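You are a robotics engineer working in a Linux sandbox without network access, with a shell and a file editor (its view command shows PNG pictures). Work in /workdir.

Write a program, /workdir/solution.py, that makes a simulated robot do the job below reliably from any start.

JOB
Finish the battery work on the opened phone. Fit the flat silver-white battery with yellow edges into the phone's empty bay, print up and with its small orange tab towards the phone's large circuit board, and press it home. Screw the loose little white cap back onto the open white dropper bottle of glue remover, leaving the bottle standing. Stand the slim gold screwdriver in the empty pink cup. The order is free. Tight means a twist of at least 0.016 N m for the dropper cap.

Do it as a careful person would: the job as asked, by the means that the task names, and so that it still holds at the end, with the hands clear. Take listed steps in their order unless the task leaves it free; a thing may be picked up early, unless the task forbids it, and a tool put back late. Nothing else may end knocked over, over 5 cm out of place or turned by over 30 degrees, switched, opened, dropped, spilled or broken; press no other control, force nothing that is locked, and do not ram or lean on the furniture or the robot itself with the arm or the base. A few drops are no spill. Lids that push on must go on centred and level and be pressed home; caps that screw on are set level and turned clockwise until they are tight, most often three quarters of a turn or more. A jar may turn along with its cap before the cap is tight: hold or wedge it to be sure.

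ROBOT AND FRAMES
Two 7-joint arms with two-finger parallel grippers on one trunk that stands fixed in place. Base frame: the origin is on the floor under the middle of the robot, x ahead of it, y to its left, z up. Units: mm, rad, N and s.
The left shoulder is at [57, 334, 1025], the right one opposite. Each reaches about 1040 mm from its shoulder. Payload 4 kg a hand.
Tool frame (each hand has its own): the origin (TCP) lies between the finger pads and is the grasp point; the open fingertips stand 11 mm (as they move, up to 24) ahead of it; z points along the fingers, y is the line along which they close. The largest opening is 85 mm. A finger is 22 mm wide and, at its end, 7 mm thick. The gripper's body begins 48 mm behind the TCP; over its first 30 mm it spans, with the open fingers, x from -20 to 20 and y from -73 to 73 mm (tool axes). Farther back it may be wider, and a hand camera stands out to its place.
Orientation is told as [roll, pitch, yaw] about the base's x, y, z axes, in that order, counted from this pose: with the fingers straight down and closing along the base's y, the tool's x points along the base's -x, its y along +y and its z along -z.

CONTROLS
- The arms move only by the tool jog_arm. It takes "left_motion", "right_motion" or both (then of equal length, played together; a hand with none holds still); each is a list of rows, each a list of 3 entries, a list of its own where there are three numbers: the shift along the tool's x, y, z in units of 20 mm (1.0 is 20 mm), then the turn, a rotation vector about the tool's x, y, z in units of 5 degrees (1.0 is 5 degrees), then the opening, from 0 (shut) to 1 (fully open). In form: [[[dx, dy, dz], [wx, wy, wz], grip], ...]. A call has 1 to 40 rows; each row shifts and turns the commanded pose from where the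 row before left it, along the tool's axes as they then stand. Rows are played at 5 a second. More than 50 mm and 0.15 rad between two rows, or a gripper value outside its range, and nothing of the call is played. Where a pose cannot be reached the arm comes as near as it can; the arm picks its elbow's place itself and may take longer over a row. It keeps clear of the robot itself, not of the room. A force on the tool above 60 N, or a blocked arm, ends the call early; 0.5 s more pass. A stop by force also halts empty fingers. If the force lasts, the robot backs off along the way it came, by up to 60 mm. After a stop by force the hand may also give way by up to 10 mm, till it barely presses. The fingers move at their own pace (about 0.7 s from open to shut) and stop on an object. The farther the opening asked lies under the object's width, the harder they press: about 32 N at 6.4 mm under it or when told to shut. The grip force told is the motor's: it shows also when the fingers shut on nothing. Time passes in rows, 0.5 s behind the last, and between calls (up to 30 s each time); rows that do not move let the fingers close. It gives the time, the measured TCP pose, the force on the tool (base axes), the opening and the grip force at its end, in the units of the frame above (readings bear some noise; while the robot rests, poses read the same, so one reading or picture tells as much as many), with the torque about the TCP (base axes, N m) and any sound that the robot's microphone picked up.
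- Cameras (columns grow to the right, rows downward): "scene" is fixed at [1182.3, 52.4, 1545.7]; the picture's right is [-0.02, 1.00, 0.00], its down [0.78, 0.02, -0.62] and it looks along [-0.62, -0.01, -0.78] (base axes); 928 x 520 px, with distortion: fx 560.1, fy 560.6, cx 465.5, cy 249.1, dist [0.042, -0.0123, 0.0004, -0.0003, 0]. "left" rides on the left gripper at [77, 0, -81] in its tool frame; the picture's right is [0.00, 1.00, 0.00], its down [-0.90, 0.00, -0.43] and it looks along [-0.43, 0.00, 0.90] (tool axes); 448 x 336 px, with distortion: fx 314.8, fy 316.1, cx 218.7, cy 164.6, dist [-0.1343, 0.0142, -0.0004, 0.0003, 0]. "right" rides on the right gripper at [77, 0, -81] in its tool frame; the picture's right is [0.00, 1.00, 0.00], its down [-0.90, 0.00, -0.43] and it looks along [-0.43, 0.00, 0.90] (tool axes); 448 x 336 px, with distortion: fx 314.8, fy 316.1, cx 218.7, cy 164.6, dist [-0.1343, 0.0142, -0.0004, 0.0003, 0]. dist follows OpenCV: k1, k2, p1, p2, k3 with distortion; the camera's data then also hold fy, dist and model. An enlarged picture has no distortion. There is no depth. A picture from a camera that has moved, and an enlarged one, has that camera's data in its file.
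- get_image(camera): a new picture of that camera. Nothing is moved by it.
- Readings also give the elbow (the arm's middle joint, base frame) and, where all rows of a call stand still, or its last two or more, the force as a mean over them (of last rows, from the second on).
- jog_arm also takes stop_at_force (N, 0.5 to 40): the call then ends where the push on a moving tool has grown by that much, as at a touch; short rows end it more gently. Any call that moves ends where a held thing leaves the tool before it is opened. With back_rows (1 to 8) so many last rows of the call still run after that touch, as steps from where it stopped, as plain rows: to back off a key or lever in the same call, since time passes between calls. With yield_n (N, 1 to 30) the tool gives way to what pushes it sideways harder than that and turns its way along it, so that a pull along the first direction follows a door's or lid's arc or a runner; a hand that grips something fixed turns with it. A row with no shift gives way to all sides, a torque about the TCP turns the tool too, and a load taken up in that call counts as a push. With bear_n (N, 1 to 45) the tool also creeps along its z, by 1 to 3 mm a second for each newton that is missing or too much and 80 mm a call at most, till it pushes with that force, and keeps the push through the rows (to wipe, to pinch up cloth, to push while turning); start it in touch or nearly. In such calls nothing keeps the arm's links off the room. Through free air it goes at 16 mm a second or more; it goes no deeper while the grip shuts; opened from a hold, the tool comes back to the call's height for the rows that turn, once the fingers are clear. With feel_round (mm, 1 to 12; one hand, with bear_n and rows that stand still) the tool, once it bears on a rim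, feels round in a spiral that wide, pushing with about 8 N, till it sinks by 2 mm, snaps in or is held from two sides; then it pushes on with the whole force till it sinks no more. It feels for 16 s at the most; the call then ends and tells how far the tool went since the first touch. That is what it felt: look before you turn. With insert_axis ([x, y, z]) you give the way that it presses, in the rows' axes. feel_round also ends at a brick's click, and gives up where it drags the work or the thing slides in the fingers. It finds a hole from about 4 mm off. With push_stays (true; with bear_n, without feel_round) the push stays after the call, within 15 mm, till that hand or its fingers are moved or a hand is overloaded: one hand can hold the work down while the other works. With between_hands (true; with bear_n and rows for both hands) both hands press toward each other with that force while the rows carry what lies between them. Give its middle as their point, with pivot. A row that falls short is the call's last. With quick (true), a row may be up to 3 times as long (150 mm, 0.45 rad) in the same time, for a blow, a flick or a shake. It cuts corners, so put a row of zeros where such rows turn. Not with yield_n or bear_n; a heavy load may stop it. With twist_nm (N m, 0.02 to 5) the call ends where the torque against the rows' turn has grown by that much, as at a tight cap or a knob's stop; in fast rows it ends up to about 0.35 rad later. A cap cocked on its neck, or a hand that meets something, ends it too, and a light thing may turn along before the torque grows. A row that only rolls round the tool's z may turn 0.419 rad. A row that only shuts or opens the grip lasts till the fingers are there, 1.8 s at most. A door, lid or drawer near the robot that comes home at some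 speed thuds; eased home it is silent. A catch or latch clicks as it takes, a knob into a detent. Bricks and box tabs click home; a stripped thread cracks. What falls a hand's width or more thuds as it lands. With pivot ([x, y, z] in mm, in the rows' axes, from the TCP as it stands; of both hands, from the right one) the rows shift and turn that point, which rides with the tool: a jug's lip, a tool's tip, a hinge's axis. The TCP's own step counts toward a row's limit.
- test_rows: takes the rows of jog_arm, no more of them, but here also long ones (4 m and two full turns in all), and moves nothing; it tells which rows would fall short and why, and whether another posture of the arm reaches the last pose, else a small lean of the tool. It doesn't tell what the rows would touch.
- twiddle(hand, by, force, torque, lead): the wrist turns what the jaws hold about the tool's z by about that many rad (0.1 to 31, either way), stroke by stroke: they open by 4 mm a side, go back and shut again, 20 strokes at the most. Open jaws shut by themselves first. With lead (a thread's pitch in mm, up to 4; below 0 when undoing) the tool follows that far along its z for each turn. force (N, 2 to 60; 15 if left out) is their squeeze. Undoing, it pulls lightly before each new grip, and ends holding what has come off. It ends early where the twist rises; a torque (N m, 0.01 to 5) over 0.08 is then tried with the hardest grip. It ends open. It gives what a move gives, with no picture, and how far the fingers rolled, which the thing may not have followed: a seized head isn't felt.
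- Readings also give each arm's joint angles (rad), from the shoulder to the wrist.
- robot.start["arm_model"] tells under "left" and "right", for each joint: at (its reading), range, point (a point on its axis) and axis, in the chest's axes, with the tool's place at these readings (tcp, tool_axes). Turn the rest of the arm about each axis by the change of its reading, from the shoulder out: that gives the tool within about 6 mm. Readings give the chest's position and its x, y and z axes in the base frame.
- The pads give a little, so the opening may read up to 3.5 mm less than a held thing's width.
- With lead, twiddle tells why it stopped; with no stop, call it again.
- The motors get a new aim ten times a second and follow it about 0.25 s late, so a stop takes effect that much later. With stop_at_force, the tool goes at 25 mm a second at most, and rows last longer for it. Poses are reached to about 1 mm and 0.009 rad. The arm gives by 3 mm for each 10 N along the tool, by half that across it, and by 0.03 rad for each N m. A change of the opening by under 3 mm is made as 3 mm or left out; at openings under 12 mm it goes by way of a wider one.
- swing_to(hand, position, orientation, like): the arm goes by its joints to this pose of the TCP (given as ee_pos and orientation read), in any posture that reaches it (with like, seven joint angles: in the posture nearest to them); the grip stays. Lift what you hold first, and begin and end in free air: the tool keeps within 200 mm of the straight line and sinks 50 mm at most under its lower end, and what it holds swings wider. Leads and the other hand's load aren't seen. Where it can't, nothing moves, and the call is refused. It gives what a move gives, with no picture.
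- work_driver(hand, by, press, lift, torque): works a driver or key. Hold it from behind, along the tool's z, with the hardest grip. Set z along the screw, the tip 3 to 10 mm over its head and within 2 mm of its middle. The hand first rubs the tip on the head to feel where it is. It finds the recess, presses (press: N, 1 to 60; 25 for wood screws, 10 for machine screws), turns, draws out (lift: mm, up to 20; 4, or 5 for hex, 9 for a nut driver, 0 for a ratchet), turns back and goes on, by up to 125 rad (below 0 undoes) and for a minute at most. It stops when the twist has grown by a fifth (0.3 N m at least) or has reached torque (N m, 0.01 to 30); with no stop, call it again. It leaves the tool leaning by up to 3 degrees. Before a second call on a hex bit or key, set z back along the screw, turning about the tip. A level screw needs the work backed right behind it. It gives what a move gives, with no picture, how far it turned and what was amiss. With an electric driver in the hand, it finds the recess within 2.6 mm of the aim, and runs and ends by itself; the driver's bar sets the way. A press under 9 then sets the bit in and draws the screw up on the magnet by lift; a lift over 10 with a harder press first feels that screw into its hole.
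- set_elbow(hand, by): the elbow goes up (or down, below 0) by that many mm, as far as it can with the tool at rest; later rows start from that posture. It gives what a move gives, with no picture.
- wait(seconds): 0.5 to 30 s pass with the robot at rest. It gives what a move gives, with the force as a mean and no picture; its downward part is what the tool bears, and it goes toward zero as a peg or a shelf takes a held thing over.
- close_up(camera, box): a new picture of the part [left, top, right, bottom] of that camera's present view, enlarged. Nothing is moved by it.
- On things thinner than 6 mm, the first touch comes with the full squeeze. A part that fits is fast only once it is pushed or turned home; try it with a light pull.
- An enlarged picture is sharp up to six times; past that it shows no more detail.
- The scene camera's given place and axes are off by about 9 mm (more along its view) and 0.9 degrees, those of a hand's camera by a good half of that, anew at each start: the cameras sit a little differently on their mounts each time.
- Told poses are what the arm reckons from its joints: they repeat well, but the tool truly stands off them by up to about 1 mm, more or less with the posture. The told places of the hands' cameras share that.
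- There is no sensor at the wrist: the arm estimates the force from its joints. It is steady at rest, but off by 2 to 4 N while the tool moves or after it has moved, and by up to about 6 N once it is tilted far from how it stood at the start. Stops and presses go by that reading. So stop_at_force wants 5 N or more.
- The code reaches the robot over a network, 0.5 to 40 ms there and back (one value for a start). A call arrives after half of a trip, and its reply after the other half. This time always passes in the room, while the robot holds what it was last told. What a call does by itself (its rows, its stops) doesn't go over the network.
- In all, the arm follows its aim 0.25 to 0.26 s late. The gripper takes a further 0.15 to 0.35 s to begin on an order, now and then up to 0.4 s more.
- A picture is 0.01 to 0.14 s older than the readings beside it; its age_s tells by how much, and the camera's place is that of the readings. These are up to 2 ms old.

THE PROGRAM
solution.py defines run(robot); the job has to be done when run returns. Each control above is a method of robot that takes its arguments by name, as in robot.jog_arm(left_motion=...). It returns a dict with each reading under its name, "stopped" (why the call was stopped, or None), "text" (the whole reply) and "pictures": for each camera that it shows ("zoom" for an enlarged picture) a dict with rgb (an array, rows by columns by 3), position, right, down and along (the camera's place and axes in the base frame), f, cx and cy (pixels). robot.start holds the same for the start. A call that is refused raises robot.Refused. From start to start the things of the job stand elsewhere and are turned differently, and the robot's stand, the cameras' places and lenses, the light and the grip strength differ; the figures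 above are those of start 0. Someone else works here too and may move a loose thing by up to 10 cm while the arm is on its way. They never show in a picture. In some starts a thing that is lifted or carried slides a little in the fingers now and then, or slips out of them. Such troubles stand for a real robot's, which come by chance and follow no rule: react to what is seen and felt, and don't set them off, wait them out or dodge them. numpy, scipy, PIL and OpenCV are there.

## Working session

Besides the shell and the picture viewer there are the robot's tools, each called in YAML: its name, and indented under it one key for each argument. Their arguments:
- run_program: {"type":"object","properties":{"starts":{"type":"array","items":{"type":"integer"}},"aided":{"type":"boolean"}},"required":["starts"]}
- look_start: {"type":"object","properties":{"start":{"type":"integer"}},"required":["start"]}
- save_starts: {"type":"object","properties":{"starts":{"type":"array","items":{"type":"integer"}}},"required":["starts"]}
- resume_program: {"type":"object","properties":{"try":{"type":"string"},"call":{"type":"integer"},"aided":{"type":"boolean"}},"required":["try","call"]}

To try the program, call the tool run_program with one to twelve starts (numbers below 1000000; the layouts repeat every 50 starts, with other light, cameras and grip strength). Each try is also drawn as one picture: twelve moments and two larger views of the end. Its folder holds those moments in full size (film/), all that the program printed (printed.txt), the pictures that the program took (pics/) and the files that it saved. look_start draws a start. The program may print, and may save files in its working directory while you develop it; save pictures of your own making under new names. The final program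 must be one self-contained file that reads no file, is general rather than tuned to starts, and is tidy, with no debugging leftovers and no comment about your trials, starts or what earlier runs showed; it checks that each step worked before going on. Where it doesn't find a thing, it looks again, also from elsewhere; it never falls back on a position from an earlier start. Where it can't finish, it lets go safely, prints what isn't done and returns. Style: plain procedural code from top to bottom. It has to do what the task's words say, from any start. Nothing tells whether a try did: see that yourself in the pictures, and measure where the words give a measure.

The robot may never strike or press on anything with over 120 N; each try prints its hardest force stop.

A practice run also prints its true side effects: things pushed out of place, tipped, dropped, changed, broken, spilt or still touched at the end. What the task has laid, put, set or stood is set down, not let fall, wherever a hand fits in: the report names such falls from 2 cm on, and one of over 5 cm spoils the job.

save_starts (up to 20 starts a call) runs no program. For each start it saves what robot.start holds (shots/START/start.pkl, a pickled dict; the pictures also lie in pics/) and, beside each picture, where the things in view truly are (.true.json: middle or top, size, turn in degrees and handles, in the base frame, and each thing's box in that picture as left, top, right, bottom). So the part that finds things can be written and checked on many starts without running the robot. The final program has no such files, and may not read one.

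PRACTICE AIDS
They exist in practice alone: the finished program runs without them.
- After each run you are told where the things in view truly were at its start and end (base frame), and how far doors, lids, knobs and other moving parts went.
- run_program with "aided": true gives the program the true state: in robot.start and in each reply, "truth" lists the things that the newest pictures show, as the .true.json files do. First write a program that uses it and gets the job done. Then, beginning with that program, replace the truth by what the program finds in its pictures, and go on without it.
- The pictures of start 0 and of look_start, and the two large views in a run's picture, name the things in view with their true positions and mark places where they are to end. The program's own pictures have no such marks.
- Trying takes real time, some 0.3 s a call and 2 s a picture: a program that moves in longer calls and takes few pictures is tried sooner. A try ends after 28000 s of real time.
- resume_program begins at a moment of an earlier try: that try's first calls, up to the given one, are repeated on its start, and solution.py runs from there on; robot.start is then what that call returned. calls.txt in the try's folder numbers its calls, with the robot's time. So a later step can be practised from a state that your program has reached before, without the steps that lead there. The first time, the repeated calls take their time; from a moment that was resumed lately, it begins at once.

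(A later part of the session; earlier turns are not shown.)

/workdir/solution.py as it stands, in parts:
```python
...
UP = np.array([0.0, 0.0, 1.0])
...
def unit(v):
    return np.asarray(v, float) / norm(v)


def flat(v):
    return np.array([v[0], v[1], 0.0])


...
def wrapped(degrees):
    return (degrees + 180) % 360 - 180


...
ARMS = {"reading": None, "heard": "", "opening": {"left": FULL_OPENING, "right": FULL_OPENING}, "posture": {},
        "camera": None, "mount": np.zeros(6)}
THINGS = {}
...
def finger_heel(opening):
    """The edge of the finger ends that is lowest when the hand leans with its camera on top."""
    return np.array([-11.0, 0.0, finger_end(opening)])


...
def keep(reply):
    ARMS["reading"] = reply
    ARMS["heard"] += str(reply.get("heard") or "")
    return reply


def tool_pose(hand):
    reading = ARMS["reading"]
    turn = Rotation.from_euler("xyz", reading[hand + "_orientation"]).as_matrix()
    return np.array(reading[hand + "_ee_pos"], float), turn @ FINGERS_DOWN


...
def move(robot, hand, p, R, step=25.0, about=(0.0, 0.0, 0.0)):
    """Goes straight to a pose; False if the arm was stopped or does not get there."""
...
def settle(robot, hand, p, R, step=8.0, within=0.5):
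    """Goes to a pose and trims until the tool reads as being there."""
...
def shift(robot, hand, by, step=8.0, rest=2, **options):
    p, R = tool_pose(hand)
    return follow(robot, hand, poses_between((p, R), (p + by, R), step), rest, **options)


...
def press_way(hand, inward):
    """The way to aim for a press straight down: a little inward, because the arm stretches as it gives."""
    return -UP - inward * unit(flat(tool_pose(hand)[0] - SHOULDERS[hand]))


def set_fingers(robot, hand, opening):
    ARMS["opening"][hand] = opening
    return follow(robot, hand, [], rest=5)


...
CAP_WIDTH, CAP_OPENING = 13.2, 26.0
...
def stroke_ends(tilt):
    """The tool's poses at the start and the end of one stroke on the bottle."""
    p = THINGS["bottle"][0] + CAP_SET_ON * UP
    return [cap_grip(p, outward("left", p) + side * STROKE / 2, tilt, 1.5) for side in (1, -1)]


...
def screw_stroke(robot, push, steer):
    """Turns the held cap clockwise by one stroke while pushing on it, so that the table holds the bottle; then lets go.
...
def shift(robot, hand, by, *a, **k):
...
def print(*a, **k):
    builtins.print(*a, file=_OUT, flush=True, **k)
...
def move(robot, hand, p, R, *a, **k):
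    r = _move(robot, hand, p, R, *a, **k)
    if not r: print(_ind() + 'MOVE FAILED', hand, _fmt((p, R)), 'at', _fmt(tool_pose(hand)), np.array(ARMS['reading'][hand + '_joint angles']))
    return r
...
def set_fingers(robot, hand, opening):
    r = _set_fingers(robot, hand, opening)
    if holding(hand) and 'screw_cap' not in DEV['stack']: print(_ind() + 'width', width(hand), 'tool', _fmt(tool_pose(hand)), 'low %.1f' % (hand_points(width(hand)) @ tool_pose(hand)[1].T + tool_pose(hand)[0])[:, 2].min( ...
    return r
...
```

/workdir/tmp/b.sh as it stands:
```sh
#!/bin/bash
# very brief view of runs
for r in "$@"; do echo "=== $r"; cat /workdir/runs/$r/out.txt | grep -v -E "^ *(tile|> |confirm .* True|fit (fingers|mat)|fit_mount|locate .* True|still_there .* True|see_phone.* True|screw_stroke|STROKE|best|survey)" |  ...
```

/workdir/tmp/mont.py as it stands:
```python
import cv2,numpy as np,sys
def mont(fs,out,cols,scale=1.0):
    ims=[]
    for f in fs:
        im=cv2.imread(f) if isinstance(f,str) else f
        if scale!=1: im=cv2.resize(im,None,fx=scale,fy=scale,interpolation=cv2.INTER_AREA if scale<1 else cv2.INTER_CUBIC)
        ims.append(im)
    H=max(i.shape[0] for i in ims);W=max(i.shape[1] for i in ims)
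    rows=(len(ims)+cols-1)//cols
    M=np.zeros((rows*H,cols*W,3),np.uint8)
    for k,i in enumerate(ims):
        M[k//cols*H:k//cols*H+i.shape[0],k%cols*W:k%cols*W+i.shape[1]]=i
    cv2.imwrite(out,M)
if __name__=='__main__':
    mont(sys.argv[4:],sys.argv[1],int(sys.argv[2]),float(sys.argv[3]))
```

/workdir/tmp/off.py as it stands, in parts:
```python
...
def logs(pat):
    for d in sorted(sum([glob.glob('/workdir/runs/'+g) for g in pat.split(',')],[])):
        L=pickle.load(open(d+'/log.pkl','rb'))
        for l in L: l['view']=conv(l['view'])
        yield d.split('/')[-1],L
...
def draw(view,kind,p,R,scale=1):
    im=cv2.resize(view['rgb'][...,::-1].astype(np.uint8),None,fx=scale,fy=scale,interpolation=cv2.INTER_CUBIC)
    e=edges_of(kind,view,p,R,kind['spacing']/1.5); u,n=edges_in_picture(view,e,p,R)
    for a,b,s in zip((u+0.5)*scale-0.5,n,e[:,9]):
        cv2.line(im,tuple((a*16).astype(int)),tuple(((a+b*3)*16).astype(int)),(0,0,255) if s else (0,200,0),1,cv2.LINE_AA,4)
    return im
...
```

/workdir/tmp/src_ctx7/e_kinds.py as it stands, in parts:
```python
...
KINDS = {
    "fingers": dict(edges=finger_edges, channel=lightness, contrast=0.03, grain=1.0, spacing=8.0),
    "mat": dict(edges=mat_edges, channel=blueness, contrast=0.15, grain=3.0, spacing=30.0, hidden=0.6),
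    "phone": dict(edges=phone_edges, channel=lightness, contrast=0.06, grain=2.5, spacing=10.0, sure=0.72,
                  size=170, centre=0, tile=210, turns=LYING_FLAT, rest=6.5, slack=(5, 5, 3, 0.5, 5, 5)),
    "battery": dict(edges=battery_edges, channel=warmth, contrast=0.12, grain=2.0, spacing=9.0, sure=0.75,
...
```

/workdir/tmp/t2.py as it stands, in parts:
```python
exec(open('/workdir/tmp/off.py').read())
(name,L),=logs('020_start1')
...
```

run_program:
  starts: [0,21,24,36]
  aided: true

```text
start 0: the program ran to its end; ended at 606 s after 343 calls; force stops 0; side effects: none; picture: runs/036_start0/film.png
truly, at the start (base frame, mm): opened phone middle [851.0, 13.0, 772.0], turned -99.0 degrees; glue remover bottle middle [759.0, 213.0, 779.0], turned 88.0 degrees; precision screwdriver middle [775.0, -103.0, 767.0], turned 0.0 degrees; cup top [856.0, -107.0, 767.0], turned 150.0 degrees; warm preset key middle [770.0, -274.0, 868.0], slid to -0.0 (shut 0.0, open 2.0); temperature up key middle [783.0, -245.0, 868.0], slid to -0.0 (shut 0.0, open 2.0); temperature down key middle [793.0, -223.0, 868.0], slid to -0.0 (shut 0.0, open 2.0); hot air handpiece middle [780.0, -339.0, 854.0], turned -108.0 degrees; station power switch middle [768.0, -273.0, 829.0], turned to 12.0 degrees (shut -12.0, open 12.0); air flow dial middle [783.0, -232.0, 834.0], turned to 120.0 degrees (shut 0.0, open 240.0)
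truly, at the end (base frame, mm): opened phone middle [849.0, 15.0, 772.0], turned -98.0 degrees; glue remover bottle middle [758.0, 213.0, 779.0], turned -54.0 degrees; precision screwdriver middle [866.0, -104.0, 813.0], turned 118.0 degrees; cup top [856.0, -107.0, 767.0], turned 151.0 degrees; dropper cap middle [758.0, 213.0, 809.0], turned -180.0 degrees; hot air handpiece middle [780.0, -339.0, 854.0], turned -108.0 degrees; tape scrap middle [819.0, 227.0, 760.0], turned -90.0 degrees; near clamp screw middle [786.0, 343.0, 772.0], turned to -0.0 degrees (shut -3240.0, open 3240.0); station power switch middle [768.0, -273.0, 829.0], turned to 12.0 degrees (shut -12.0, open 12.0); charging port board middle [780.0, 25.0, 768.0], turned -98.0 degrees; near holder jaw middle [834.0, 349.0, 776.0], slid to 0.0 (shut -18.0, open 18.0); phone battery middle [842.0, 16.0, 773.0], turned -97.0 degrees; foam scrap middle [897.0, 198.0, 761.0], turned -90.0 degrees; hot air station middle [838.0, -301.0, 843.0], turned -114.0 degrees; repair mat middle [852.0, 26.0, 761.0], turned -88.0 degrees; board holder middle [868.0, 365.0, 770.0], turned -83.0 degrees
truly, parts that move: warm preset key slides from 0 (shut) to 2 (open) mm: -0 at the start, -0 to -0 on the way, -0 at the end; temperature up key slides from 0 (shut) to 2 (open) mm: -0 at the start, -0 to -0 on the way, -0 at the end; temperature down key slides from 0 (shut) to 2 (open) mm: -0 at the start, -0 to -0 on the way, -0 at the end; station power switch turns from -12 (shut) to 12 (open) degrees: 12 at the start, 12 to 12 on the way, 12 at the end; air flow dial turns from 0 (shut) to 240 (open) degrees: 120 at the start, 120 to 120 on the way, 120 at the end; near clamp screw turns from -3240 (shut)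 to 3240 (open) degrees: -0 at the start, -0 to -0 on the way, -0 at the end; near holder jaw slides from -18 (shut) to 18 (open) mm: 0 at the start, 0 to 0 on the way, 0 at the end; far holder jaw slides from -18 (shut) to 18 (open) mm: 0 at the start, 0 to 0 on the way, 0 at the end

start 21: the program ran to its end; ended at 574 s after 316 calls; force stops 0; side effects: none; picture: runs/036_start21/film.png
truly, at the start (base frame, mm): opened phone middle [801.0, -37.0, 772.0], turned -99.0 degrees; glue remover bottle middle [725.0, 233.0, 779.0], turned -14.0 degrees; precision screwdriver middle [725.0, -153.0, 767.0], turned 0.0 degrees; cup top [775.0, -160.0, 767.0], turned -90.0 degrees; temperature down key middle [743.0, -273.0, 868.0], slid to -0.0 (shut 0.0, open 2.0); temperature up key middle [733.0, -295.0, 868.0], slid to -0.0 (shut 0.0, open 2.0); warm preset key middle [720.0, -324.0, 868.0], slid to -0.0 (shut 0.0, open 2.0); air flow dial middle [733.0, -282.0, 834.0], turned to 120.0 degrees (shut 0.0, open 240.0); station power switch middle [718.0, -323.0, 829.0], turned to 12.0 degrees (shut -12.0, open 12.0); hot air handpiece middle [730.0, -389.0, 854.0], turned -108.0 degrees; pen cup middle [775.0, -160.0, 793.0], turned -90.0 degrees; charging port board middle [732.0, -26.0, 768.0], turned -99.0 degrees; glue wad middle [781.0, -194.0, 763.0], turned -91.0 degrees; hot air station middle [788.0, -351.0, 843.0], turned -114.0 degrees; near clamp screw middle [736.0, 293.0, 772.0], turned to -0.0 degrees (shut -3240.0, open 3240.0); dropper cap middle [740.0, 200.0, 770.0], turned -90.0 degrees
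truly, at the end (base frame, mm): opened phone middle [799.0, -36.0, 772.0], turned -98.0 degrees; glue remover bottle middle [726.0, 237.0, 779.0], turned -170.0 degrees; precision screwdriver middle [785.0, -158.0, 813.0], turned 119.0 degrees; cup top [775.0, -160.0, 767.0], turned -90.0 degrees; dropper cap middle [726.0, 237.0, 809.0], turned 111.0 degrees; warm preset key middle [720.0, -324.0, 868.0], slid to -0.0 (shut 0.0, open 2.0); hot air handpiece middle [730.0, -389.0, 854.0], turned -108.0 degrees; temperature up key middle [733.0, -295.0, 868.0], slid to -0.0 (shut 0.0, open 2.0); near clamp screw middle [736.0, 293.0, 772.0], turned to -0.0 degrees (shut -3240.0, open 3240.0); station power switch middle [718.0, -323.0, 829.0], turned to 12.0 degrees (shut -12.0, open 12.0); tape scrap middle [769.0, 177.0, 760.0], turned -90.0 degrees; near holder jaw middle [784.0, 299.0, 776.0], slid to 0.0 (shut -18.0, open 18.0); air flow dial middle [733.0, -282.0, 834.0], turned to 120.0 degrees (shut 0.0, open 240.0); hot air station middle [788.0, -351.0, 843.0], turned -114.0 degrees; board holder middle [818.0, 315.0, 770.0], turned -83.0 degrees; foam scrap middle [847.0, 148.0, 761.0], turned -90.0 degrees
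truly, parts that move: temperature down key slides from 0 (shut) to 2 (open) mm: -0 at the start, -0 to -0 on the way, -0 at the end; temperature up key slides from 0 (shut) to 2 (open) mm: -0 at the start, -0 to -0 on the way, -0 at the end; warm preset key slides from 0 (shut) to 2 (open) mm: -0 at the start, -0 to -0 on the way, -0 at the end; air flow dial turns from 0 (shut) to 240 (open) degrees: 120 at the start, 120 to 120 on the way, 120 at the end; station power switch turns from -12 (shut) to 12 (open) degrees: 12 at the start, 12 to 12 on the way, 12 at the end; near clamp screw turns from -3240 (shut) to 3240 (open) degrees: -0 at the start, -0 to -0 on the way, -0 at the end; near holder jaw slides from -18 (shut) to 18 (open) mm: 0 at the start, 0 to 0 on the way, 0 at the end; far holder jaw slides from -18 (shut) to 18 (open) mm: 0 at the start, 0 to 0 on the way, 0 at the end

start 24: the program ran to its end; ended at 593 s after 334 calls; force stops 0; side effects: none; picture: runs/036_start24/film.png
truly, at the start (base frame, mm): opened phone middle [851.0, -37.0, 772.0], turned -99.0 degrees; glue remover bottle middle [779.0, 165.0, 779.0], turned -165.0 degrees; precision screwdriver middle [775.0, -153.0, 767.0], turned 0.0 degrees; cup top [825.0, -160.0, 767.0], turned -90.0 degrees; warm preset key middle [770.0, -324.0, 868.0], slid to -0.0 (shut 0.0, open 2.0); temperature up key middle [783.0, -295.0, 868.0], slid to -0.0 (shut 0.0, open 2.0); temperature down key middle [793.0, -273.0, 868.0], slid to -0.0 (shut 0.0, open 2.0); station power switch middle [768.0, -323.0, 829.0], turned to 12.0 degrees (shut -12.0, open 12.0); air flow dial middle [783.0, -282.0, 834.0], turned to 120.0 degrees (shut 0.0, open 240.0); hot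 air handpiece middle [780.0, -389.0, 854.0], turned -108.0 degrees; pen cup middle [825.0, -160.0, 793.0], turned -90.0 degrees; near clamp screw middle [786.0, 293.0, 772.0], turned to -0.0 degrees (shut -3240.0, open 3240.0); earthing lead middle [744.0, -350.0, 701.0]; dropper cap middle [790.0, 200.0, 770.0], turned -90.0 degrees; hot air station middle [838.0, -351.0, 843.0], turned -114.0 degrees; glue wad middle [831.0, -194.0, 763.0], turned -91.0 degrees
truly, at the end (base frame, mm): opened phone middle [849.0, -36.0, 772.0], turned -98.0 degrees; glue remover bottle middle [779.0, 163.0, 779.0], turned 29.0 degrees; precision screwdriver middle [835.0, -159.0, 813.0], turned 110.0 degrees; cup top [825.0, -160.0, 767.0], turned -90.0 degrees; dropper cap middle [779.0, 163.0, 809.0], turned 106.0 degrees; warm preset key middle [770.0, -324.0, 868.0], slid to -0.0 (shut 0.0, open 2.0); hot air handpiece middle [780.0, -389.0, 854.0], turned -108.0 degrees; temperature up key middle [783.0, -295.0, 868.0], slid to -0.0 (shut 0.0, open 2.0); station power switch middle [768.0, -323.0, 829.0], turned to 12.0 degrees (shut -12.0, open 12.0); tape scrap middle [819.0, 177.0, 760.0], turned -90.0 degrees; temperature down key middle [793.0, -273.0, 868.0], slid to -0.0 (shut 0.0, open 2.0); air flow dial middle [783.0, -282.0, 834.0], turned to 120.0 degrees (shut 0.0, open 240.0); charging port board middle [780.0, -26.0, 768.0], turned -98.0 degrees; hot air station middle [838.0, -351.0, 843.0], turned -114.0 degrees; board holder middle [868.0, 315.0, 770.0], turned -83.0 degrees; foam scrap middle [897.0, 148.0, 761.0], turned -90.0 degrees
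truly, parts that move: warm preset key slides from 0 (shut) to 2 (open) mm: -0 at the start, -0 to -0 on the way, -0 at the end; temperature up key slides from 0 (shut) to 2 (open) mm: -0 at the start, -0 to -0 on the way, -0 at the end; temperature down key slides from 0 (shut) to 2 (open) mm: -0 at the start, -0 to -0 on the way, -0 at the end; station power switch turns from -12 (shut) to 12 (open) degrees: 12 at the start, 12 to 12 on the way, 12 at the end; air flow dial turns from 0 (shut) to 240 (open) degrees: 120 at the start, 120 to 120 on the way, 120 at the end; near clamp screw turns from -3240 (shut) to 3240 (open) degrees: -0 at the start, -0 to -0 on the way, -0 at the end; near holder jaw slides from -18 (shut) to 18 (open) mm: 0 at the start, 0 to 0 on the way, 0 at the end; far holder jaw slides from -18 (shut) to 18 (open) mm: 0 at the start, 0 to 0 on the way, 0 at the end

start 36: the program ran to its end; ended at 550 s after 292 calls; force stops 0; side effects: none; picture: runs/036_start36/film.png
truly, at the start (base frame, mm): opened phone middle [901.0, 13.0, 772.0], turned -99.0 degrees; glue remover bottle middle [844.0, 207.0, 779.0], turned 24.0 degrees; precision screwdriver middle [825.0, -103.0, 767.0], turned 0.0 degrees; cup top [898.0, -98.0, 767.0], turned -154.0 degrees
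truly, at the end (base frame, mm): opened phone middle [900.0, 14.0, 772.0], turned -99.0 degrees; glue remover bottle middle [844.0, 208.0, 779.0], turned -121.0 degrees; precision screwdriver middle [909.0, -96.0, 813.0], turned 122.0 degrees; cup top [898.0, -98.0, 767.0], turned -154.0 degrees; dropper cap middle [844.0, 208.0, 809.0], turned 147.0 degrees; hot air handpiece middle [830.0, -338.0, 854.0], turned -108.0 degrees; near clamp screw middle [836.0, 343.0, 772.0], turned to -0.0 degrees (shut -3240.0, open 3240.0); tape scrap middle [869.0, 227.0, 760.0], turned -90.0 degrees; charging port board middle [831.0, 24.0, 768.0], turned -99.0 degrees; near holder jaw middle [884.0, 350.0, 776.0], slid to 0.0 (shut -18.0, open 18.0); phone battery middle [893.0, 15.0, 773.0], turned -98.0 degrees; foam scrap middle [947.0, 198.0, 761.0], turned -90.0 degrees; repair mat middle [902.0, 26.0, 761.0], turned -88.0 degrees; hot air station middle [888.0, -301.0, 843.0], turned -114.0 degrees; board holder middle [917.0, 365.0, 770.0], turned -83.0 degrees; ribbon cable middle [825.0, 490.0, 761.0], turned 0.0 degrees
truly, parts that move: warm preset key slides from 0 (shut) to 2 (open) mm: -0 at the start, -0 to -0 on the way, -0 at the end; station power switch turns from -12 (shut) to 12 (open) degrees: 12 at the start, 12 to 12 on the way, 12 at the end; air flow dial turns from 0 (shut) to 240 (open) degrees: 120 at the start, 120 to 120 on the way, 120 at the end; near clamp screw turns from -3240 (shut) to 3240 (open) degrees: -0 at the start, -0 to -0 on the way, -0 at the end; near holder jaw slides from -18 (shut) to 18 (open) mm: 0 at the start, 0 to 0 on the way, 0 at the end; far holder jaw slides from -18 (shut) to 18 (open) mm: 0 at the start, 0 to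 0 on the way, 0 at the end; temperature down key slides from 0 (shut) to 2 (open) mm: -0 at the start, -0 to -0 on the way, -0 at the end; far clamp screw turns from -3240 (shut) to 3240 (open) degrees: 0 at the start, 0 to 0 on the way, 0 at the end
```

```bash
cd /workdir; for s in 0 21 24 36; do echo == $s; grep -E "TWIST|STROKE" runs/036_start$s/out.txt | sed -E 's/ +/ /g; s/STROKE.*bottle/ /' | paste - - ; tmp/b.sh 036_start$s | grep -E "False|FAILED|STOPPED|cap_height|END|HEARD|fit_battery|close_bottle|put_driver"; cat runs/036_start$s/printed.txt; done
```

```text
== 0
   [759.0, 212.0, 779.0] 87.0 cap 810.0 -88.0	 TWIST F [ 0.8 -2.3 5. ] Tz 0.310 about axis 0.323
   [758.0, 212.0, 779.0] 86.0 cap 810.0 -138.0	 TWIST F [ 1.5 -2.7 2.9] Tz 0.250 about axis 0.261
   [760.0, 212.0, 779.0] 85.0 cap 810.0 172.0	 TWIST F [ 1.9 -1.7 6.8] Tz 0.020 about axis 0.020
   [760.0, 212.0, 779.0] 85.0 cap 810.0 122.0	 TWIST F [-0.2 -2.1 8.9] Tz 0.210 about axis 0.224
   [760.0, 213.0, 779.0] 85.0 cap 809.0 72.0	 TWIST F [ 1.4 -2.6 14.1] Tz 0.230 about axis 0.241
   [759.0, 213.0, 779.0] 86.0 cap 809.0 23.0	 TWIST F [ 2. -1.6 11.6] Tz 0.130 about axis 0.131
   [760.0, 212.0, 779.0] 86.0 cap 809.0 -32.0	 TWIST F [ 1.3 -1.5 17.1] Tz 0.150 about axis 0.153
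   [758.0, 211.0, 779.0] 58.0 cap 809.0 -70.0	 TWIST F [ 0.9 -2.4 16.6] Tz 0.080 about axis 0.095
   [757.0, 212.0, 779.0] 22.0 cap 809.0 -106.0	 TWIST F [ 1.8 -1.6 17.4] Tz 0.050 about axis 0.054
   [756.0, 213.0, 779.0] -17.0 cap 809.0 -144.0	 TWIST F [ 1. -3.3 15.8] Tz 0.140 about axis 0.163
   [757.0, 214.0, 779.0] -52.0 cap 809.0 -180.0	 TWIST F [ 1.7 -1.5 14.7] Tz -0.020 about axis -0.019
 confirm phone -> False t 36.1
 confirm phone -> False t 45.5
 HEARD snap 154.8
fit_battery -> True t 164.4
 still_there bottle -> False t 200.5
 set_cap_on -> False t 200.5
 carry_cap -> False t 211.5
 cap_height -> 38.42 t 439.7
 cap_height -> 38.39 t 520.7
close_bottle -> True t 520.7
put_driver_away -> True t 600.4
END 606.4 calls 343 pics 79 real 949
== 21
   [725.0, 235.0, 779.0] -16.0 cap 810.0 -143.0	 TWIST F [-1.1 -0.9 6.5] Tz 0.070 about axis 0.092
   [726.0, 236.0, 779.0] -21.0 cap 810.0 168.0	 TWIST F [-0.7 -1.1 4. ] Tz 0.210 about axis 0.218
   [726.0, 235.0, 779.0] -20.0 cap 810.0 118.0	 TWIST F [-0.2 -1.4 8.2] Tz 0.070 about axis 0.081
   [726.0, 235.0, 779.0] -20.0 cap 810.0 68.0	 TWIST F [-1.2 -1.6 10.9] Tz 0.220 about axis 0.235
   [725.0, 236.0, 779.0] -20.0 cap 809.0 18.0	 TWIST F [-1.4 -2. 15.6] Tz 0.270 about axis 0.288
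   [725.0, 236.0, 779.0] -21.0 cap 809.0 -33.0	 TWIST F [-2.6 -0.8 16.4] Tz 0.080 about axis 0.095
   [726.0, 236.0, 779.0] -21.0 cap 809.0 -82.0	 TWIST F [-2. -0.8 20.3] Tz 0.280 about axis 0.294
   [726.0, 234.0, 779.0] -53.0 cap 809.0 -133.0	 TWIST F [-1. -1.2 19.9] Tz 0.190 about axis 0.201
   [727.0, 235.0, 779.0] -95.0 cap 809.0 -175.0	 TWIST F [-1.3 -1. 20.5] Tz 0.290 about axis 0.299
   [725.0, 236.0, 779.0] -133.0 cap 809.0 147.0	 TWIST F [-0.9 -1. 19.6] Tz 0.150 about axis 0.161
   [727.0, 236.0, 779.0] -169.0 cap 809.0 111.0	 TWIST F [-1.7 -1.9 21.1] Tz 0.290 about axis 0.307
 confirm phone -> False t 37.6
 confirm phone -> False t 52.1
 confirm phone -> False t 62.9
 HEARD snap 175.9
fit_battery -> True t 185.7
 cap_height -> 38.50 t 411.4
 cap_height -> 38.46 t 492.9
close_bottle -> True t 492.9
put_driver_away -> True t 568.1
END 574.1 calls 316 pics 78 real 903
== 24
   [779.0, 163.0, 779.0] -166.0 cap 810.0 -140.0	 TWIST F [0.3 1.4 4.7] Tz -0.060 about axis -0.071
   [778.0, 163.0, 779.0] -167.0 cap 810.0 170.0	 TWIST F [0. 1.6 5.6] Tz -0.150 about axis -0.162
   [779.0, 163.0, 779.0] -168.0 cap 810.0 121.0	 TWIST F [0.4 0.3 5.5] Tz 0.020 about axis 0.016
   [779.0, 163.0, 779.0] -169.0 cap 810.0 71.0	 TWIST F [0.4 0.8 9.3] Tz -0.150 about axis -0.156
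   [780.0, 163.0, 779.0] -169.0 cap 809.0 21.0	 TWIST F [-0.2 0.7 11.9] Tz -0.090 about axis -0.094
   [779.0, 163.0, 779.0] -169.0 cap 809.0 -29.0	 TWIST F [ 0.5 1. 12.4] Tz -0.250 about axis -0.259
   [780.0, 163.0, 779.0] -170.0 cap 809.0 -78.0	 TWIST F [ 0.7 -0.1 16.3] Tz -0.060 about axis -0.063
   [780.0, 162.0, 779.0] 161.0 cap 809.0 -123.0	 TWIST F [ 0.5 0.5 15.3] Tz -0.050 about axis -0.054
   [778.0, 161.0, 779.0] 111.0 cap 809.0 -173.0	 TWIST F [ 1.8 -0.7 19.2] Tz -0.080 about axis -0.082
   [779.0, 161.0, 779.0] 68.0 cap 809.0 143.0	 TWIST F [-0.2 1.2 17.7] Tz -0.110 about axis -0.119
   [780.0, 162.0, 779.0] 30.0 cap 809.0 106.0	 TWIST F [ 0.7 -0.3 16.7] Tz -0.050 about axis -0.052
 HEARD snap 137.2
fit_battery -> True t 147.1
 STOPPED: stopped in row 5 (left hand): the held thing left the tool; the commanded pose is now the measured o 183.4
 set_cap_on -> False t 186.5
 carry_cap -> False t 186.5
 confirm cap -> False t 198.1
 cap_height -> 38.46 t 421.1
 cap_height -> 38.53 t 504.9
close_bottle -> True t 504.9
put_driver_away -> True t 586.3
END 592.9 calls 334 pics 73 real 948
== 36
   [844.0, 207.0, 779.0] 24.0 cap 810.0 -117.0	 TWIST F [ 0.1 -0.5 4.9] Tz -0.030 about axis -0.027
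   [843.0, 207.0, 779.0] 23.0 cap 810.0 -167.0	 TWIST F [ 0.8 -2.3 4.2] Tz -0.050 about axis -0.038
   [843.0, 207.0, 779.0] 22.0 cap 810.0 143.0	 TWIST F [-0.3 -0.9 6.4] Tz -0.060 about axis -0.053
   [844.0, 208.0, 779.0] 22.0 cap 810.0 93.0	 TWIST F [ 0.6 -2.4 8.3] Tz 0.040 about axis 0.055
   [844.0, 208.0, 779.0] 22.0 cap 809.0 42.0	 TWIST F [ 2.5 -0.7 9.4] Tz -0.030 about axis -0.039
   [844.0, 207.0, 779.0] 21.0 cap 809.0 -5.0	 TWIST F [ 2. -1.7 11.9] Tz -0.290 about axis -0.288
   [843.0, 207.0, 779.0] 21.0 cap 809.0 -55.0	 TWIST F [ 1.5 -2.3 13.1] Tz 0.130 about axis 0.140
   [844.0, 207.0, 779.0] -11.0 cap 809.0 -104.0	 TWIST F [ 1. -2. 15.3] Tz -0.020 about axis -0.012
   [842.0, 207.0, 779.0] -48.0 cap 809.0 -141.0	 TWIST F [ 0.6 -2.7 15.9] Tz 0.010 about axis 0.032
   [843.0, 207.0, 779.0] -83.0 cap 809.0 -176.0	 TWIST F [-0.1 -3.6 13.7] Tz 0.210 about axis 0.240
   [843.0, 206.0, 779.0] -120.0 cap 809.0 147.0	 TWIST F [ 0.5 -3.1 13.9] Tz -0.020 about axis 0.000
 HEARD snap 129.2
fit_battery -> True t 139.2
 cap_height -> 38.34 t 381.8
 cap_height -> 38.40 t 461.0
close_bottle -> True t 461.0
put_driver_away -> True t 543.2
END 549.5 calls 292 pics 63 real 842
```

```bash
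cd /workdir && grep -n "> screw_stroke" runs/036_start36/out.txt | tail -2; cat > tmp/t_mu.py <<'EOF'
def run(robot):
    keep(robot.start); ARMS["opening"]["left"] = 0.0
    def rd(tag):
        r = robot.wait(seconds=3); builtins.print(tag, r['left_ft_force'], r['left_ee_pos'], r['left_gripper_width'], [(t['centre'], t['tilt']) for t in robot.get_image(camera='left').get('truth') or [] if 'bottle' in t['name']])
    rd('start')
    shift(robot, "left", 18 * press_way("left", 0.3), 4); rd('pressed')
    side = np.cross(UP, unit(flat(tool_pose('left')[1][:, 2])))
    for k in (1, 1, 1, -1, -1, -1, -1, -1, -1, 1, 1, 1):
        shift(robot, "left", 4 * k * side, 1.0); rd('side %d' % k)
    builtins.print('side', side)
EOF
cat src/[a-k]_*.py > solution.py; echo "import builtins" >> solution.py; cat tmp/t_mu.py >> solution.py
```

```text
177:      > screw_stroke  t 415.2 call 233
182:      > screw_stroke  t 437.4 call 241
```

resume_program:
  try: "036_start36"
  call: 241
  aided: true

```text
start 36: the program ran to its end; ended at 512 s after 41 calls; force stops 0; side effects: remover dropper/cap is still touched; picture: runs/037_start36/film.png
truly, at the start (base frame, mm): opened phone middle [901.0, 13.0, 772.0], turned -99.0 degrees; glue remover bottle middle [844.0, 207.0, 779.0], turned 24.0 degrees; precision screwdriver middle [825.0, -103.0, 767.0], turned 0.0 degrees; cup top [898.0, -98.0, 767.0], turned -154.0 degrees
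truly, at the end (base frame, mm): opened phone middle [900.0, 14.0, 772.0], turned -99.0 degrees; glue remover bottle middle [843.0, 205.0, 779.0], turned -74.0 degrees; precision screwdriver middle [825.0, -103.0, 767.0], turned 0.0 degrees; dropper cap middle [843.0, 205.0, 809.0], turned -166.0 degrees; tape scrap middle [869.0, 227.0, 760.0], turned -90.0 degrees; wire scrap middle [894.0, 196.0, 760.0], turned -90.0 degrees; foam scrap middle [947.0, 198.0, 761.0], turned -90.0 degrees; near clamp screw middle [836.0, 343.0, 772.0], turned to -0.0 degrees (shut -3240.0, open 3240.0); near holder jaw middle [884.0, 350.0, 776.0], slid to 0.0 (shut -18.0, open 18.0); wire offcut middle [981.0, 258.0, 761.0], turned -90.0 degrees; charging port board middle [831.0, 24.0, 768.0], turned -99.0 degrees; board holder middle [917.0, 365.0, 770.0], turned -83.0 degrees; sim tray middle [966.0, 79.0, 765.0], turned -104.0 degrees; repair mat middle [902.0, 26.0, 761.0], turned -88.0 degrees; phone battery middle [893.0, 15.0, 773.0], turned -98.0 degrees; far holder jaw middle [953.0, 358.0, 776.0], slid to 0.0 (shut -18.0, open 18.0)
truly, parts that move: warm preset key slides from 0 (shut) to 2 (open) mm: -0 at the start, -0 to -0 on the way, -0 at the end; station power switch turns from -12 (shut) to 12 (open) degrees: 12 at the start, 12 to 12 on the way, 12 at the end; air flow dial turns from 0 (shut) to 240 (open) degrees: 120 at the start, 120 to 120 on the way, 120 at the end; near clamp screw turns from -3240 (shut) to 3240 (open) degrees: -0 at the start, -0 to -0 on the way, -0 at the end; near holder jaw slides from -18 (shut) to 18 (open) mm: 0 at the start, 0 to 0 on the way, 0 at the end; far holder jaw slides from -18 (shut) to 18 (open) mm: 0 at the start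, 0 to 0 on the way, 0 at the end; far clamp screw turns from -3240 (shut) to 3240 (open) degrees: 0 at the start, 0 to 0 on the way, 0 at the end
start [0.2, -0.1, -2.2] [836.1, 203.9, 827.6] 13.6 [([843.0, 208.0, 779.0], 0)]
pressed [-0.3, -0.2, 13.4] [835.8, 204.0, 827.2] 13.6 [([844.0, 208.0, 779.0], 0)]
side 1 [1.7, -2.7, 12.6] [834.9, 204.8, 827.0] 13.6 [([843.0, 208.0, 779.0], 0)]
side 1 [1.8, -4.3, 12.5] [834.0, 208.6, 826.8] 13.6 [([842.0, 211.0, 779.0], 2)]
side 1 [1.7, -3.9, 12.3] [833.0, 211.9, 826.6] 13.2 [([841.0, 214.0, 779.0], 2)]
side -1 [0.5, -1.1, 11.7] [833.2, 210.9, 825.8] 13.2 [([841.0, 214.0, 779.0], 0)]
side -1 [-3.1, 1.5, 13.1] [834.0, 210.2, 825.5] 13.2 [([842.0, 214.0, 779.0], 0)]
side -1 [-1.7, 2.4, 12.3] [835.0, 206.6, 825.3] 13.2 [([843.0, 210.0, 779.0], 0)]
side -1 [-2.3, 3.1, 13.3] [836.0, 203.9, 825.0] 13.2 [([844.0, 208.0, 779.0], 0)]
side -1 [-0.5, 1.5, 12.2] [837.3, 199.9, 824.3] 13.2 [([845.0, 204.0, 779.0], 0)]
side -1 [-0.6, 1.3, 13.0] [838.4, 195.5, 824.4] 13.2 [([846.0, 199.0, 779.0], 0)]
side 1 [1.4, -1.8, 12.6] [837.6, 195.9, 824.3] 13.2 [([846.0, 199.0, 779.0], 0)]
side 1 [1.1, -3.2, 13.0] [836.2, 197.6, 824.3] 13.2 [([844.0, 201.0, 779.0], 0)]
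side 1 [0.3, -3.8, 12.2] [834.5, 201.4, 824.2] 13.2 [([843.0, 205.0, 779.0], 0)]
side [-0.26125578  0.96526961  0.        ]
```

```bash
cd /workdir && grep -n "> screw_stroke" runs/036_start36/out.txt | head -8; cat > tmp/t_mu.py <<'EOF'
def run(robot):
    keep(robot.start); ARMS["opening"]["left"] = 0.0
    def tr():
        T = {t['name']: t for t in robot.get_image(camera='left').get('truth') or []}
        return T['glue remover bottle'], T['dropper cap']
    b, c = tr()
    home = np.array([b['centre'][0], b['centre'][1], 759.3]); THINGS['bottle'] = home, np.eye(3)
    p0 = stroke_ends(40)[0][0]; off = tool_pose('left')[0] - p0; builtins.print('off', off)
    global shift
    s0 = shift
    def shift(robot, hand, by, *a, **k):
        r = robot.wait(seconds=2); b, c = tr()
        builtins.print('   F', r['left_ft_force'], 'z', r['left_ee_pos'][2], b['centre'], b['yaw'], b['tilt'], c['centre'][2], 'rel', wrapped(c['yaw'] - b['yaw']), r.get('heard'))
        return s0(robot, hand, by, *a, **k)
    for push in (0, 1, 2, 3, 4, 4, 6, 6, 8, 12, 16, 24, 32):
        builtins.print('push', push, ARMS['reading']['left_ft_force'][2], end='')
        screw_stroke(robot, push, np.zeros(3))
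        b, c = tr(); THINGS['bottle'] = np.array([b['centre'][0], b['centre'][1], 759.3]), np.eye(3)
        p, R = stroke_ends(40)[0]
        move(robot, 'left', p + off, R, 8, finger_heel(CAP_WIDTH)); settle(robot, 'left', p + off, R); set_fingers(robot, 'left', 0)
    set_fingers(robot, 'left', CAP_OPENING)
    side = np.cross(UP, unit(flat(tool_pose('left')[1][:, 2])))
    s0(robot, 'left', 40 * UP)
    for k in (1, 1, 1, -1, -1, -1, -1, 1, 1, 1):
        s0(robot, "left", 4 * k * side, 1.0); builtins.print('free', k, robot.wait(seconds=3)['left_ft_force'])
EOF
cat src/[a-k]_*.py > solution.py; echo "import builtins" >> solution.py; cat tmp/t_mu.py >> solution.py
```

```text
125:    > screw_stroke  t 188.6 call 136
131:      > screw_stroke  t 209.4 call 144
136:      > screw_stroke  t 230.6 call 152
141:      > screw_stroke  t 256.2 call 165
146:      > screw_stroke  t 278.8 call 174
152:      > screw_stroke  t 305.3 call 187
157:      > screw_stroke  t 331.8 call 200
162:      > screw_stroke  t 355.0 call 209
```

resume_program:
  try: "036_start36"
  call: 187
  aided: true

```text
start 36: the program ran to its end; ended at 582 s after 159 calls; force stops 0; side effects: none; picture: runs/038_start36/film.png
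truly, at the start (base frame, mm): opened phone middle [901.0, 13.0, 772.0], turned -99.0 degrees; glue remover bottle middle [844.0, 207.0, 779.0], turned 24.0 degrees; precision screwdriver middle [825.0, -103.0, 767.0], turned 0.0 degrees; cup top [898.0, -98.0, 767.0], turned -154.0 degrees
truly, at the end (base frame, mm): opened phone middle [900.0, 14.0, 772.0], turned -99.0 degrees; glue remover bottle middle [841.0, 199.0, 779.0], turned -123.0 degrees; precision screwdriver middle [825.0, -103.0, 767.0], turned 0.0 degrees; dropper cap middle [841.0, 199.0, 809.0], turned 145.0 degrees; tape scrap middle [869.0, 227.0, 760.0], turned -90.0 degrees; wire scrap middle [894.0, 196.0, 760.0], turned -90.0 degrees; foam scrap middle [947.0, 198.0, 761.0], turned -90.0 degrees; near clamp screw middle [836.0, 343.0, 772.0], turned to -0.0 degrees (shut -3240.0, open 3240.0); near holder jaw middle [884.0, 350.0, 776.0], slid to 0.0 (shut -18.0, open 18.0); wire offcut middle [981.0, 258.0, 761.0], turned -90.0 degrees; charging port board middle [831.0, 24.0, 768.0], turned -99.0 degrees; board holder middle [917.0, 365.0, 770.0], turned -83.0 degrees; sim tray middle [966.0, 79.0, 765.0], turned -104.0 degrees; far holder jaw middle [953.0, 358.0, 776.0], slid to 0.0 (shut -18.0, open 18.0); phone battery middle [893.0, 15.0, 773.0], turned -98.0 degrees; repair mat middle [902.0, 26.0, 761.0], turned -88.0 degrees
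truly, parts that move: warm preset key slides from 0 (shut) to 2 (open) mm: -0 at the start, -0 to -0 on the way, -0 at the end; station power switch turns from -12 (shut) to 12 (open) degrees: 12 at the start, 12 to 12 on the way, 12 at the end; air flow dial turns from 0 (shut) to 240 (open) degrees: 120 at the start, 120 to 120 on the way, 120 at the end; near clamp screw turns from -3240 (shut) to 3240 (open) degrees: -0 at the start, -0 to -0 on the way, -0 at the end; near holder jaw slides from -18 (shut) to 18 (open) mm: 0 at the start, 0 to 0 on the way, 0 at the end; far holder jaw slides from -18 (shut) to 18 (open) mm: 0 at the start, 0 to 0 on the way, 0 at the end; far clamp screw turns from -3240 (shut) to 3240 (open) degrees: 0 at the start, 0 to 0 on the way, 0 at the end
off [-0.09085171 -2.03491339  0.86930829]
push 0 -0.6   F [0.9, -1.8, 1.3] z 828.2 [843.0, 206.0, 779.0] 12.0 0 809.0 rel -20.0 None
push 1 0.1   F [0.4, -1.7, 1.1] z 827.9 [842.0, 206.0, 779.0] 10.0 0 809.0 rel -68.0 None
push 2 -0.8   F [0.6, -2.0, 2.4] z 828.3 [842.0, 205.0, 779.0] -27.0 0 809.0 rel -81.0 None
push 3 -1.0   F [0.7, -1.7, 3.3] z 828.3 [841.0, 204.0, 779.0] -77.0 0 809.0 rel -81.0 None
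push 4 -1.2   F [1.1, -3.2, 2.4] z 828.4 [841.0, 205.0, 779.0] -124.0 0 809.0 rel -84.0 None
push 4 -0.7   F [0.2, -1.6, 2.8] z 827.7 [840.0, 204.0, 779.0] -171.0 0 809.0 rel -85.0 None
push 6 -2.8   F [-0.3, -2.9, 4.3] z 828.4 [840.0, 204.0, 779.0] 147.0 0 809.0 rel -92.0 None
push 6 -1.4   F [1.2, -3.2, 3.3] z 828.2 [838.0, 203.0, 779.0] 97.0 0 809.0 rel -92.0 None
push 8 -2.7   F [1.1, -3.0, 5.6] z 828.3 [838.0, 203.0, 779.0] 54.0 0 809.0 rel -92.0 None
push 12 0.6   F [1.1, -2.0, 10.4] z 828.3 [838.0, 202.0, 779.0] 5.0 0 809.0 rel -92.0 None
push 16 -1.8   F [1.3, -3.4, 13.1] z 828.2 [837.0, 201.0, 779.0] -45.0 0 809.0 rel -92.0 None
push 24 0.0   F [0.5, -2.2, 15.9] z 820.4 [836.0, 199.0, 779.0] -83.0 0 809.0 rel -93.0 None
push 32 -0.7   F [0.9, -2.6, 19.5] z 816.5 [837.0, 199.0, 779.0] -122.0 1 808.0 rel -93.0 None
free 1 [-0.4, -2.8, -2.6]
free 1 [-0.3, -1.6, -2.8]
free 1 [0.3, -1.8, -1.7]
free -1 [-0.3, -1.2, -0.8]
free -1 [0.6, -1.3, -0.5]
free -1 [0.1, -0.7, -0.2]
free -1 [-0.5, -0.4, -0.8]
free 1 [0.7, -2.0, -0.7]
free 1 [1.4, -2.2, -1.2]
free 1 [0.7, -2.3, -0.8]
```

```bash
cd /workdir && grep -A45 "^> close_bottle" runs/036_start0/out.txt | grep -E "TRUTH|still|best|pick_cap|carry" | cut -c1-150; echo; grep -A60 "^> close_bottle" runs/036_start24/out.txt | grep -E "TRUTH|still|best|pick_cap|carry|STOP" | cut -c1-150
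```

```text
      best bottle ([759.56 213.11 759.29] E[ 0.2 -0.  -0. ] 0.67) #43
      best bottle ([759.56 212.6  759.29] E[ 0.1 -0.  -0. ] 0.64) #44
      best cap ([790.4  249.64 759.27] E[-0. -0.  0.] 0.68) #45
      best cap ([790.08 249.93 759.28] E[ 0. -0. -0.] 0.69) #46
  > carry_cap  t 178.1 call 133
    > pick_cap  t 178.1 call 133
        best cap ([790.17 249.65 759.27] E[-0. -0.  0.] 0.78) #47
      still_there cap -> True t 179.8
    pick_cap  -> ([-11.71   0.    26.23] 40.00) t 194.2
      TRUTH cap [790.0, 249.0, 781.0] -90.0 0 t 194.2
        TRUTH cap [723.0, 203.0, 847.0] -38.0 0 t 195.3
        TRUTH cap [723.0, 203.0, 816.0] -38.0 0 t 199.2
      best cap ([723.13 203.11 805.75] E[-0.   1.4 -0. ] 0.56) #48
        best bottle ([759.17 212.76 759.3 ] E[ 0. -0. -0.] 0.40) #49
      still_there bottle -> False t 200.5
        TRUTH cap [790.0, 250.0, 847.0] -90.0 0 t 200.5
        TRUTH cap [791.0, 249.0, 816.0] -90.0 0 t 204.9
      TRUTH cap [790.0, 250.0, 777.0] -90.0 0 t 206.4
      TRUTH cap [790.0, 250.0, 771.0] -90.0 0 t 208.3
  carry_cap  -> False t 211.5
      best bottle ([759.35 212.91 759.29] E[ 0.2 -0.  -0. ] 0.67) #50
      best bottle ([759.59 212.55 759.29] E[ 0.1 -0.  -0. ] 0.65) #51
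      best cap ([789.92 249.59 759.27] E[-0. -0.  0.] 0.68) #52
      best cap ([789.87 249.46 759.28] E[ 0. -0. -0.] 0.67) #53
  > carry_cap  t 225.0 call 168
    > pick_cap  t 225.0 call 168

      best bottle ([779.69 164.54 759.14] E[ 0.1 -0.1 -0. ] 0.68) #35
      best bottle ([779.49 164.04 759.15] E[-0. -0.  0.] 0.69) #36
      best cap ([790.68 199.48 759.14] E[-0. -0.  0.] 0.72) #37
      best cap ([790.58 198.88 759.14] E[ 0. -0. -0.] 0.68) #38
  > carry_cap  t 162.4 call 118
    > pick_cap  t 162.4 call 118
        best cap ([790.3  199.42 759.13] E[-0. -0.  0.] 0.75) #39
      still_there cap -> True t 163.9
    pick_cap  -> ([-12.52   0.    26.24] 55.00) t 180.8
      TRUTH cap [790.0, 200.0, 781.0] -91.0 1 t 180.8
        TRUTH cap [768.0, 209.0, 770.0] -130.0 0 t 181.9
        STOPPED: stopped in row 5 (left hand): the held thing left the tool; the commanded pose is now the measured o 183.4
  carry_cap  -> False t 186.5
      best bottle ([779.17 162.23 759.15] E[ 0.1 -0.1 -0. ] 0.67) #40
      best bottle ([779.31 162.04 759.15] E[-0. -0.  0.] 0.68) #41
      best cap ([740.63 164.04 759.14] E[0. 0. 0.] 0.04) #42
      best cap ([738.97 151.54 759.14] E[0. 0. 0.] 0.10) #43
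      best cap ([768.78 209.01 759.14] E[ 0. -0. -0.] 0.72) #46
      best cap ([768.94 208.34 759.14] E[ 0. -0. -0.] 0.74) #47
  > carry_cap  t 205.2 call 155
    > pick_cap  t 205.2 call 155
        best cap ([768.65 208.79 759.13] E[ 0. -0.  0.] 0.83) #48
      still_there cap -> True t 207.1
    pick_cap  -> ([-12.01   0.    27.1 ] 40.00) t 221.1
      TRUTH cap [769.0, 209.0, 780.0] -130.0 0 t 221.1
        TRUTH cap [742.0, 154.0, 847.0] -109.0 0 t 222.2
        TRUTH cap [741.0, 155.0, 816.0] -88.0 3 t 225.7
      best cap ([741.36 154.17 805.49] E[-2.1 -0.1  0. ] 0.51) #49
        best bottle ([779.37 162.52 759.16] E[-0.  -0.1 -0. ] 0.58) #50
      still_there bottle -> True t 227.2
        TRUTH cap [779.0, 163.0, 817.0] -88.0 2 t 227.2
      TRUTH bottle [780.0, 162.0, 779.0] -165.0 0 t 229.4
      TRUTH cap [780.0, 162.0, 811.0] -89.0 0 t 229.4
  carry_cap  -> True t 232.9
```

```bash
cd /workdir && cat > tmp/st.py <<'EOF'
import re, glob, collections
D = collections.defaultdict(list)
for f in sorted(glob.glob('runs/*/out.txt')):
    n = int(f.split('/')[1][:3])
    if n < 20: continue
    L = open(f).read().split('\n')
    for a, b in zip(L, L[1:]):
        m = re.match(r' *still_there (.*?) -> (\w+)', b); s = re.search(r'best .* (-?\d\.\d\d)\) #', a)
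        if m and s: D[m.group(1)].append((float(s.group(1)), f.split('/')[1]))
for k, v in D.items():
    v.sort(); print(k, len(v), [(s, r[:3] + r[9:]) for s, r in v[:9]], 'median', v[len(v) // 2][0])
EOF
python tmp/st.py; cat tmp/off.py
```

```text
phone 3 [(0.8, '0221'), (0.8, '0221'), (0.91, '0222')] median 0.8
battery 49 [(0.92, '0341'), (0.92, '03513'), (0.92, '03516'), (0.92, '03621'), (0.93, '0253'), (0.93, '0256'), (0.93, '03535'), (0.93, '0360'), (0.93, '03636')] median 0.96
cap 48 [(0.69, '0221'), (0.7, '03516'), (0.7, '03535'), (0.7, '03621'), (0.74, '03535'), (0.75, '03435'), (0.75, '03624'), (0.76, '03214'), (0.77, '03314')] median 0.79
bottle 21 [(0.12, '03535'), (0.28, '03435'), (0.4, '0360'), (0.44, '0360'), (0.45, '03513'), (0.5, '03516'), (0.51, '0222'), (0.51, '03435'), (0.52, '03621')] median 0.56
driver 37 [(0.88, '0251'), (0.9, '03535'), (0.92, '0222'), (0.92, '0253'), (0.92, '0256'), (0.92, '0291'), (0.92, '02918'), (0.92, '02918'), (0.92, '03435')] median 0.93
cup 57 [(0.74, '0251'), (0.9, '0253'), (0.9, '03513'), (0.9, '0360'), (0.91, '0253'), (0.91, '0256'), (0.91, '0291'), (0.91, '0291'), (0.91, '0295')] median 0.92
<<run_path>.Dropper object at 0x7f5105ce97f0> driver 1 [(0.93, '02614')] median 0.93
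<<run_path>.Dropper object at 0x7f5105ce97f0> cup 1 [(0.91, '02614')] median 0.91
<<run_path>.Dropper object at 0x7f00b0dc17f0> driver 8 [(0.73, '02618'), (0.74, '02618'), (0.75, '02618'), (0.75, '02618'), (0.75, '02618'), (0.84, '02618'), (0.94, '02618'), (0.94, '02618')] median 0.75
<<run_path>.Dropper object at 0x7f00b0dc17f0> cup 5 [(0.92, '02618'), (0.92, '02618'), (0.93, '02618'), (0.93, '02618'), (0.93, '02618')] median 0.93
<<run_path>.Dropper object at 0x7f13befc17f0> driver 8 [(0.27, '0265'), (0.29, '0265'), (0.29, '0265'), (0.3, '0265'), (0.3, '0265'), (0.37, '0265'), (0.93, '0265'), (0.93, '0265')] median 0.3
<<run_path>.Dropper object at 0x7f13befc17f0> cup 2 [(0.91, '0265'), (0.92, '0265')] median 0.92
<<run_path>.Dropper object at 0x7f7db9ae97f0> driver 2 [(0.92, '0267'), (0.93, '0267')] median 0.93
<<run_path>.Dropper object at 0x7f7db9ae97f0> cup 2 [(0.84, '0267'), (0.92, '0267')] median 0.92
<<run_path>.Dropper object at 0x7fad1efbd7f0> driver 1 [(0.94, '0268')] median 0.94
<<run_path>.Dropper object at 0x7fad1efbd7f0> cup 1 [(0.91, '0268')] median 0.91
<<run_path>.Dropper object at 0x7f0a95dc17f0> driver 1 [(0.93, '0269')] median 0.93
<<run_path>.Dropper object at 0x7f0a95dc17f0> cup 1 [(0.91, '0269')] median 0.91
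fallen cap 18 [(0.44, '03234'), (0.45, '03234'), (0.52, '03314'), (0.54, '03314'), (0.55, '03226'), (0.57, '03332'), (0.58, '03214'), (0.58, '03234'), (0.59, '03332')] median 0.59
import pickle,sys,glob,time
sys.path.insert(0,'/workdir/tmp')
from mont import mont
for f in sorted(glob.glob('/workdir/src/[a-g]_*.py')): exec(open(f).read())
np.set_printoptions(precision=2, suppress=True, linewidth=200)
def conv(v):
    v=dict(v,rgb=v['rgb'].astype(np.float32),free=v['free'].astype(np.float32))
    if 'lens' not in v:
        K=np.array([[v['focal'][0],0,v['middle'][0]],[0,v['focal'][1],v['middle'][1]],[0,0,1]])
        v['lens']=K; v['rgb']=cv2.undistort(v['rgb'],K,v['dist']); v['free']=cv2.undistort(v['free'],K,v['dist'])
    return v
def logs(pat):
    for d in sorted(sum([glob.glob('/workdir/runs/'+g) for g in pat.split(',')],[])):
        L=pickle.load(open(d+'/log.pkl','rb'))
        for l in L: l['view']=conv(l['view'])
        yield d.split('/')[-1],L
def V(L,tag): return [l['view'] for l in L if l['tag']==tag]
def draw(view,kind,p,R,scale=1):
    im=cv2.resize(view['rgb'][...,::-1].astype(np.uint8),None,fx=scale,fy=scale,interpolation=cv2.INTER_CUBIC)
    e=edges_of(kind,view,p,R,kind['spacing']/1.5); u,n=edges_in_picture(view,e,p,R)
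    for a,b,s in zip((u+0.5)*scale-0.5,n,e[:,9]):
        cv2.line(im,tuple((a*16).astype(int)),tuple(((a+b*3)*16).astype(int)),(0,0,255) if s else (0,200,0),1,cv2.LINE_AA,4)
    return im
def euler(R): return Rotation.from_matrix(R).as_euler('xyz',degrees=True)
```

```bash
cd /workdir && grep -B12 "still_there bottle -> False" runs/034_start35/out.txt | grep -E "TRUTH bottle|best" | cut -c1-140; grep "TRUTH bottle" runs/034_start35/out.txt | head -4; cat > tmp/v1.py <<'EOF'
exec(open('/workdir/tmp/off.py').read())
ims=[]
for name,L in logs('034_start35,035_*,036_*'):
    for l in L:
        if l['tag'].endswith('still_there:bottle'):
            b=l['best'][0]; r=b[-1]
            im=draw(l['view'],KINDS['bottle'],r[0],r[1]); cv2.putText(im,'%s %.2f'%(name,r[2]),(5,20),0,0.6,(0,255,255),2)
            ims.append(cv2.resize(im,(336,252)))
print(len(ims))
while len(ims)%4: ims.append(ims[0]*0)
cv2.imwrite('tmp/v1.png',np.vstack([np.hstack(ims[i:i+4]) for i in range(0,len(ims),4)]))
EOF
python tmp/v1.py
```

```text
        best cap ([790.71 149.7  759.28] E[ 0. -0.  0.] 0.77) #79
      best cap ([726.19 193.55 806.34] E[-0.9  0.1 -0. ] 0.68) #80
        best bottle ([760.52 203.09 759.29] E[ 0. -0. -0.] 0.28) #81
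TRUTH bottle [762.0, 204.0, 779.0] 120.0 0 t None
        TRUTH bottle [759.0, 205.0, 781.0] 103.0 1 t 448.7
      TRUTH bottle [761.0, 204.0, 779.0] 68.0 0 t 600.3
      TRUTH bottle [760.0, 204.0, 782.0] 34.0 1 t 612.6
12
```

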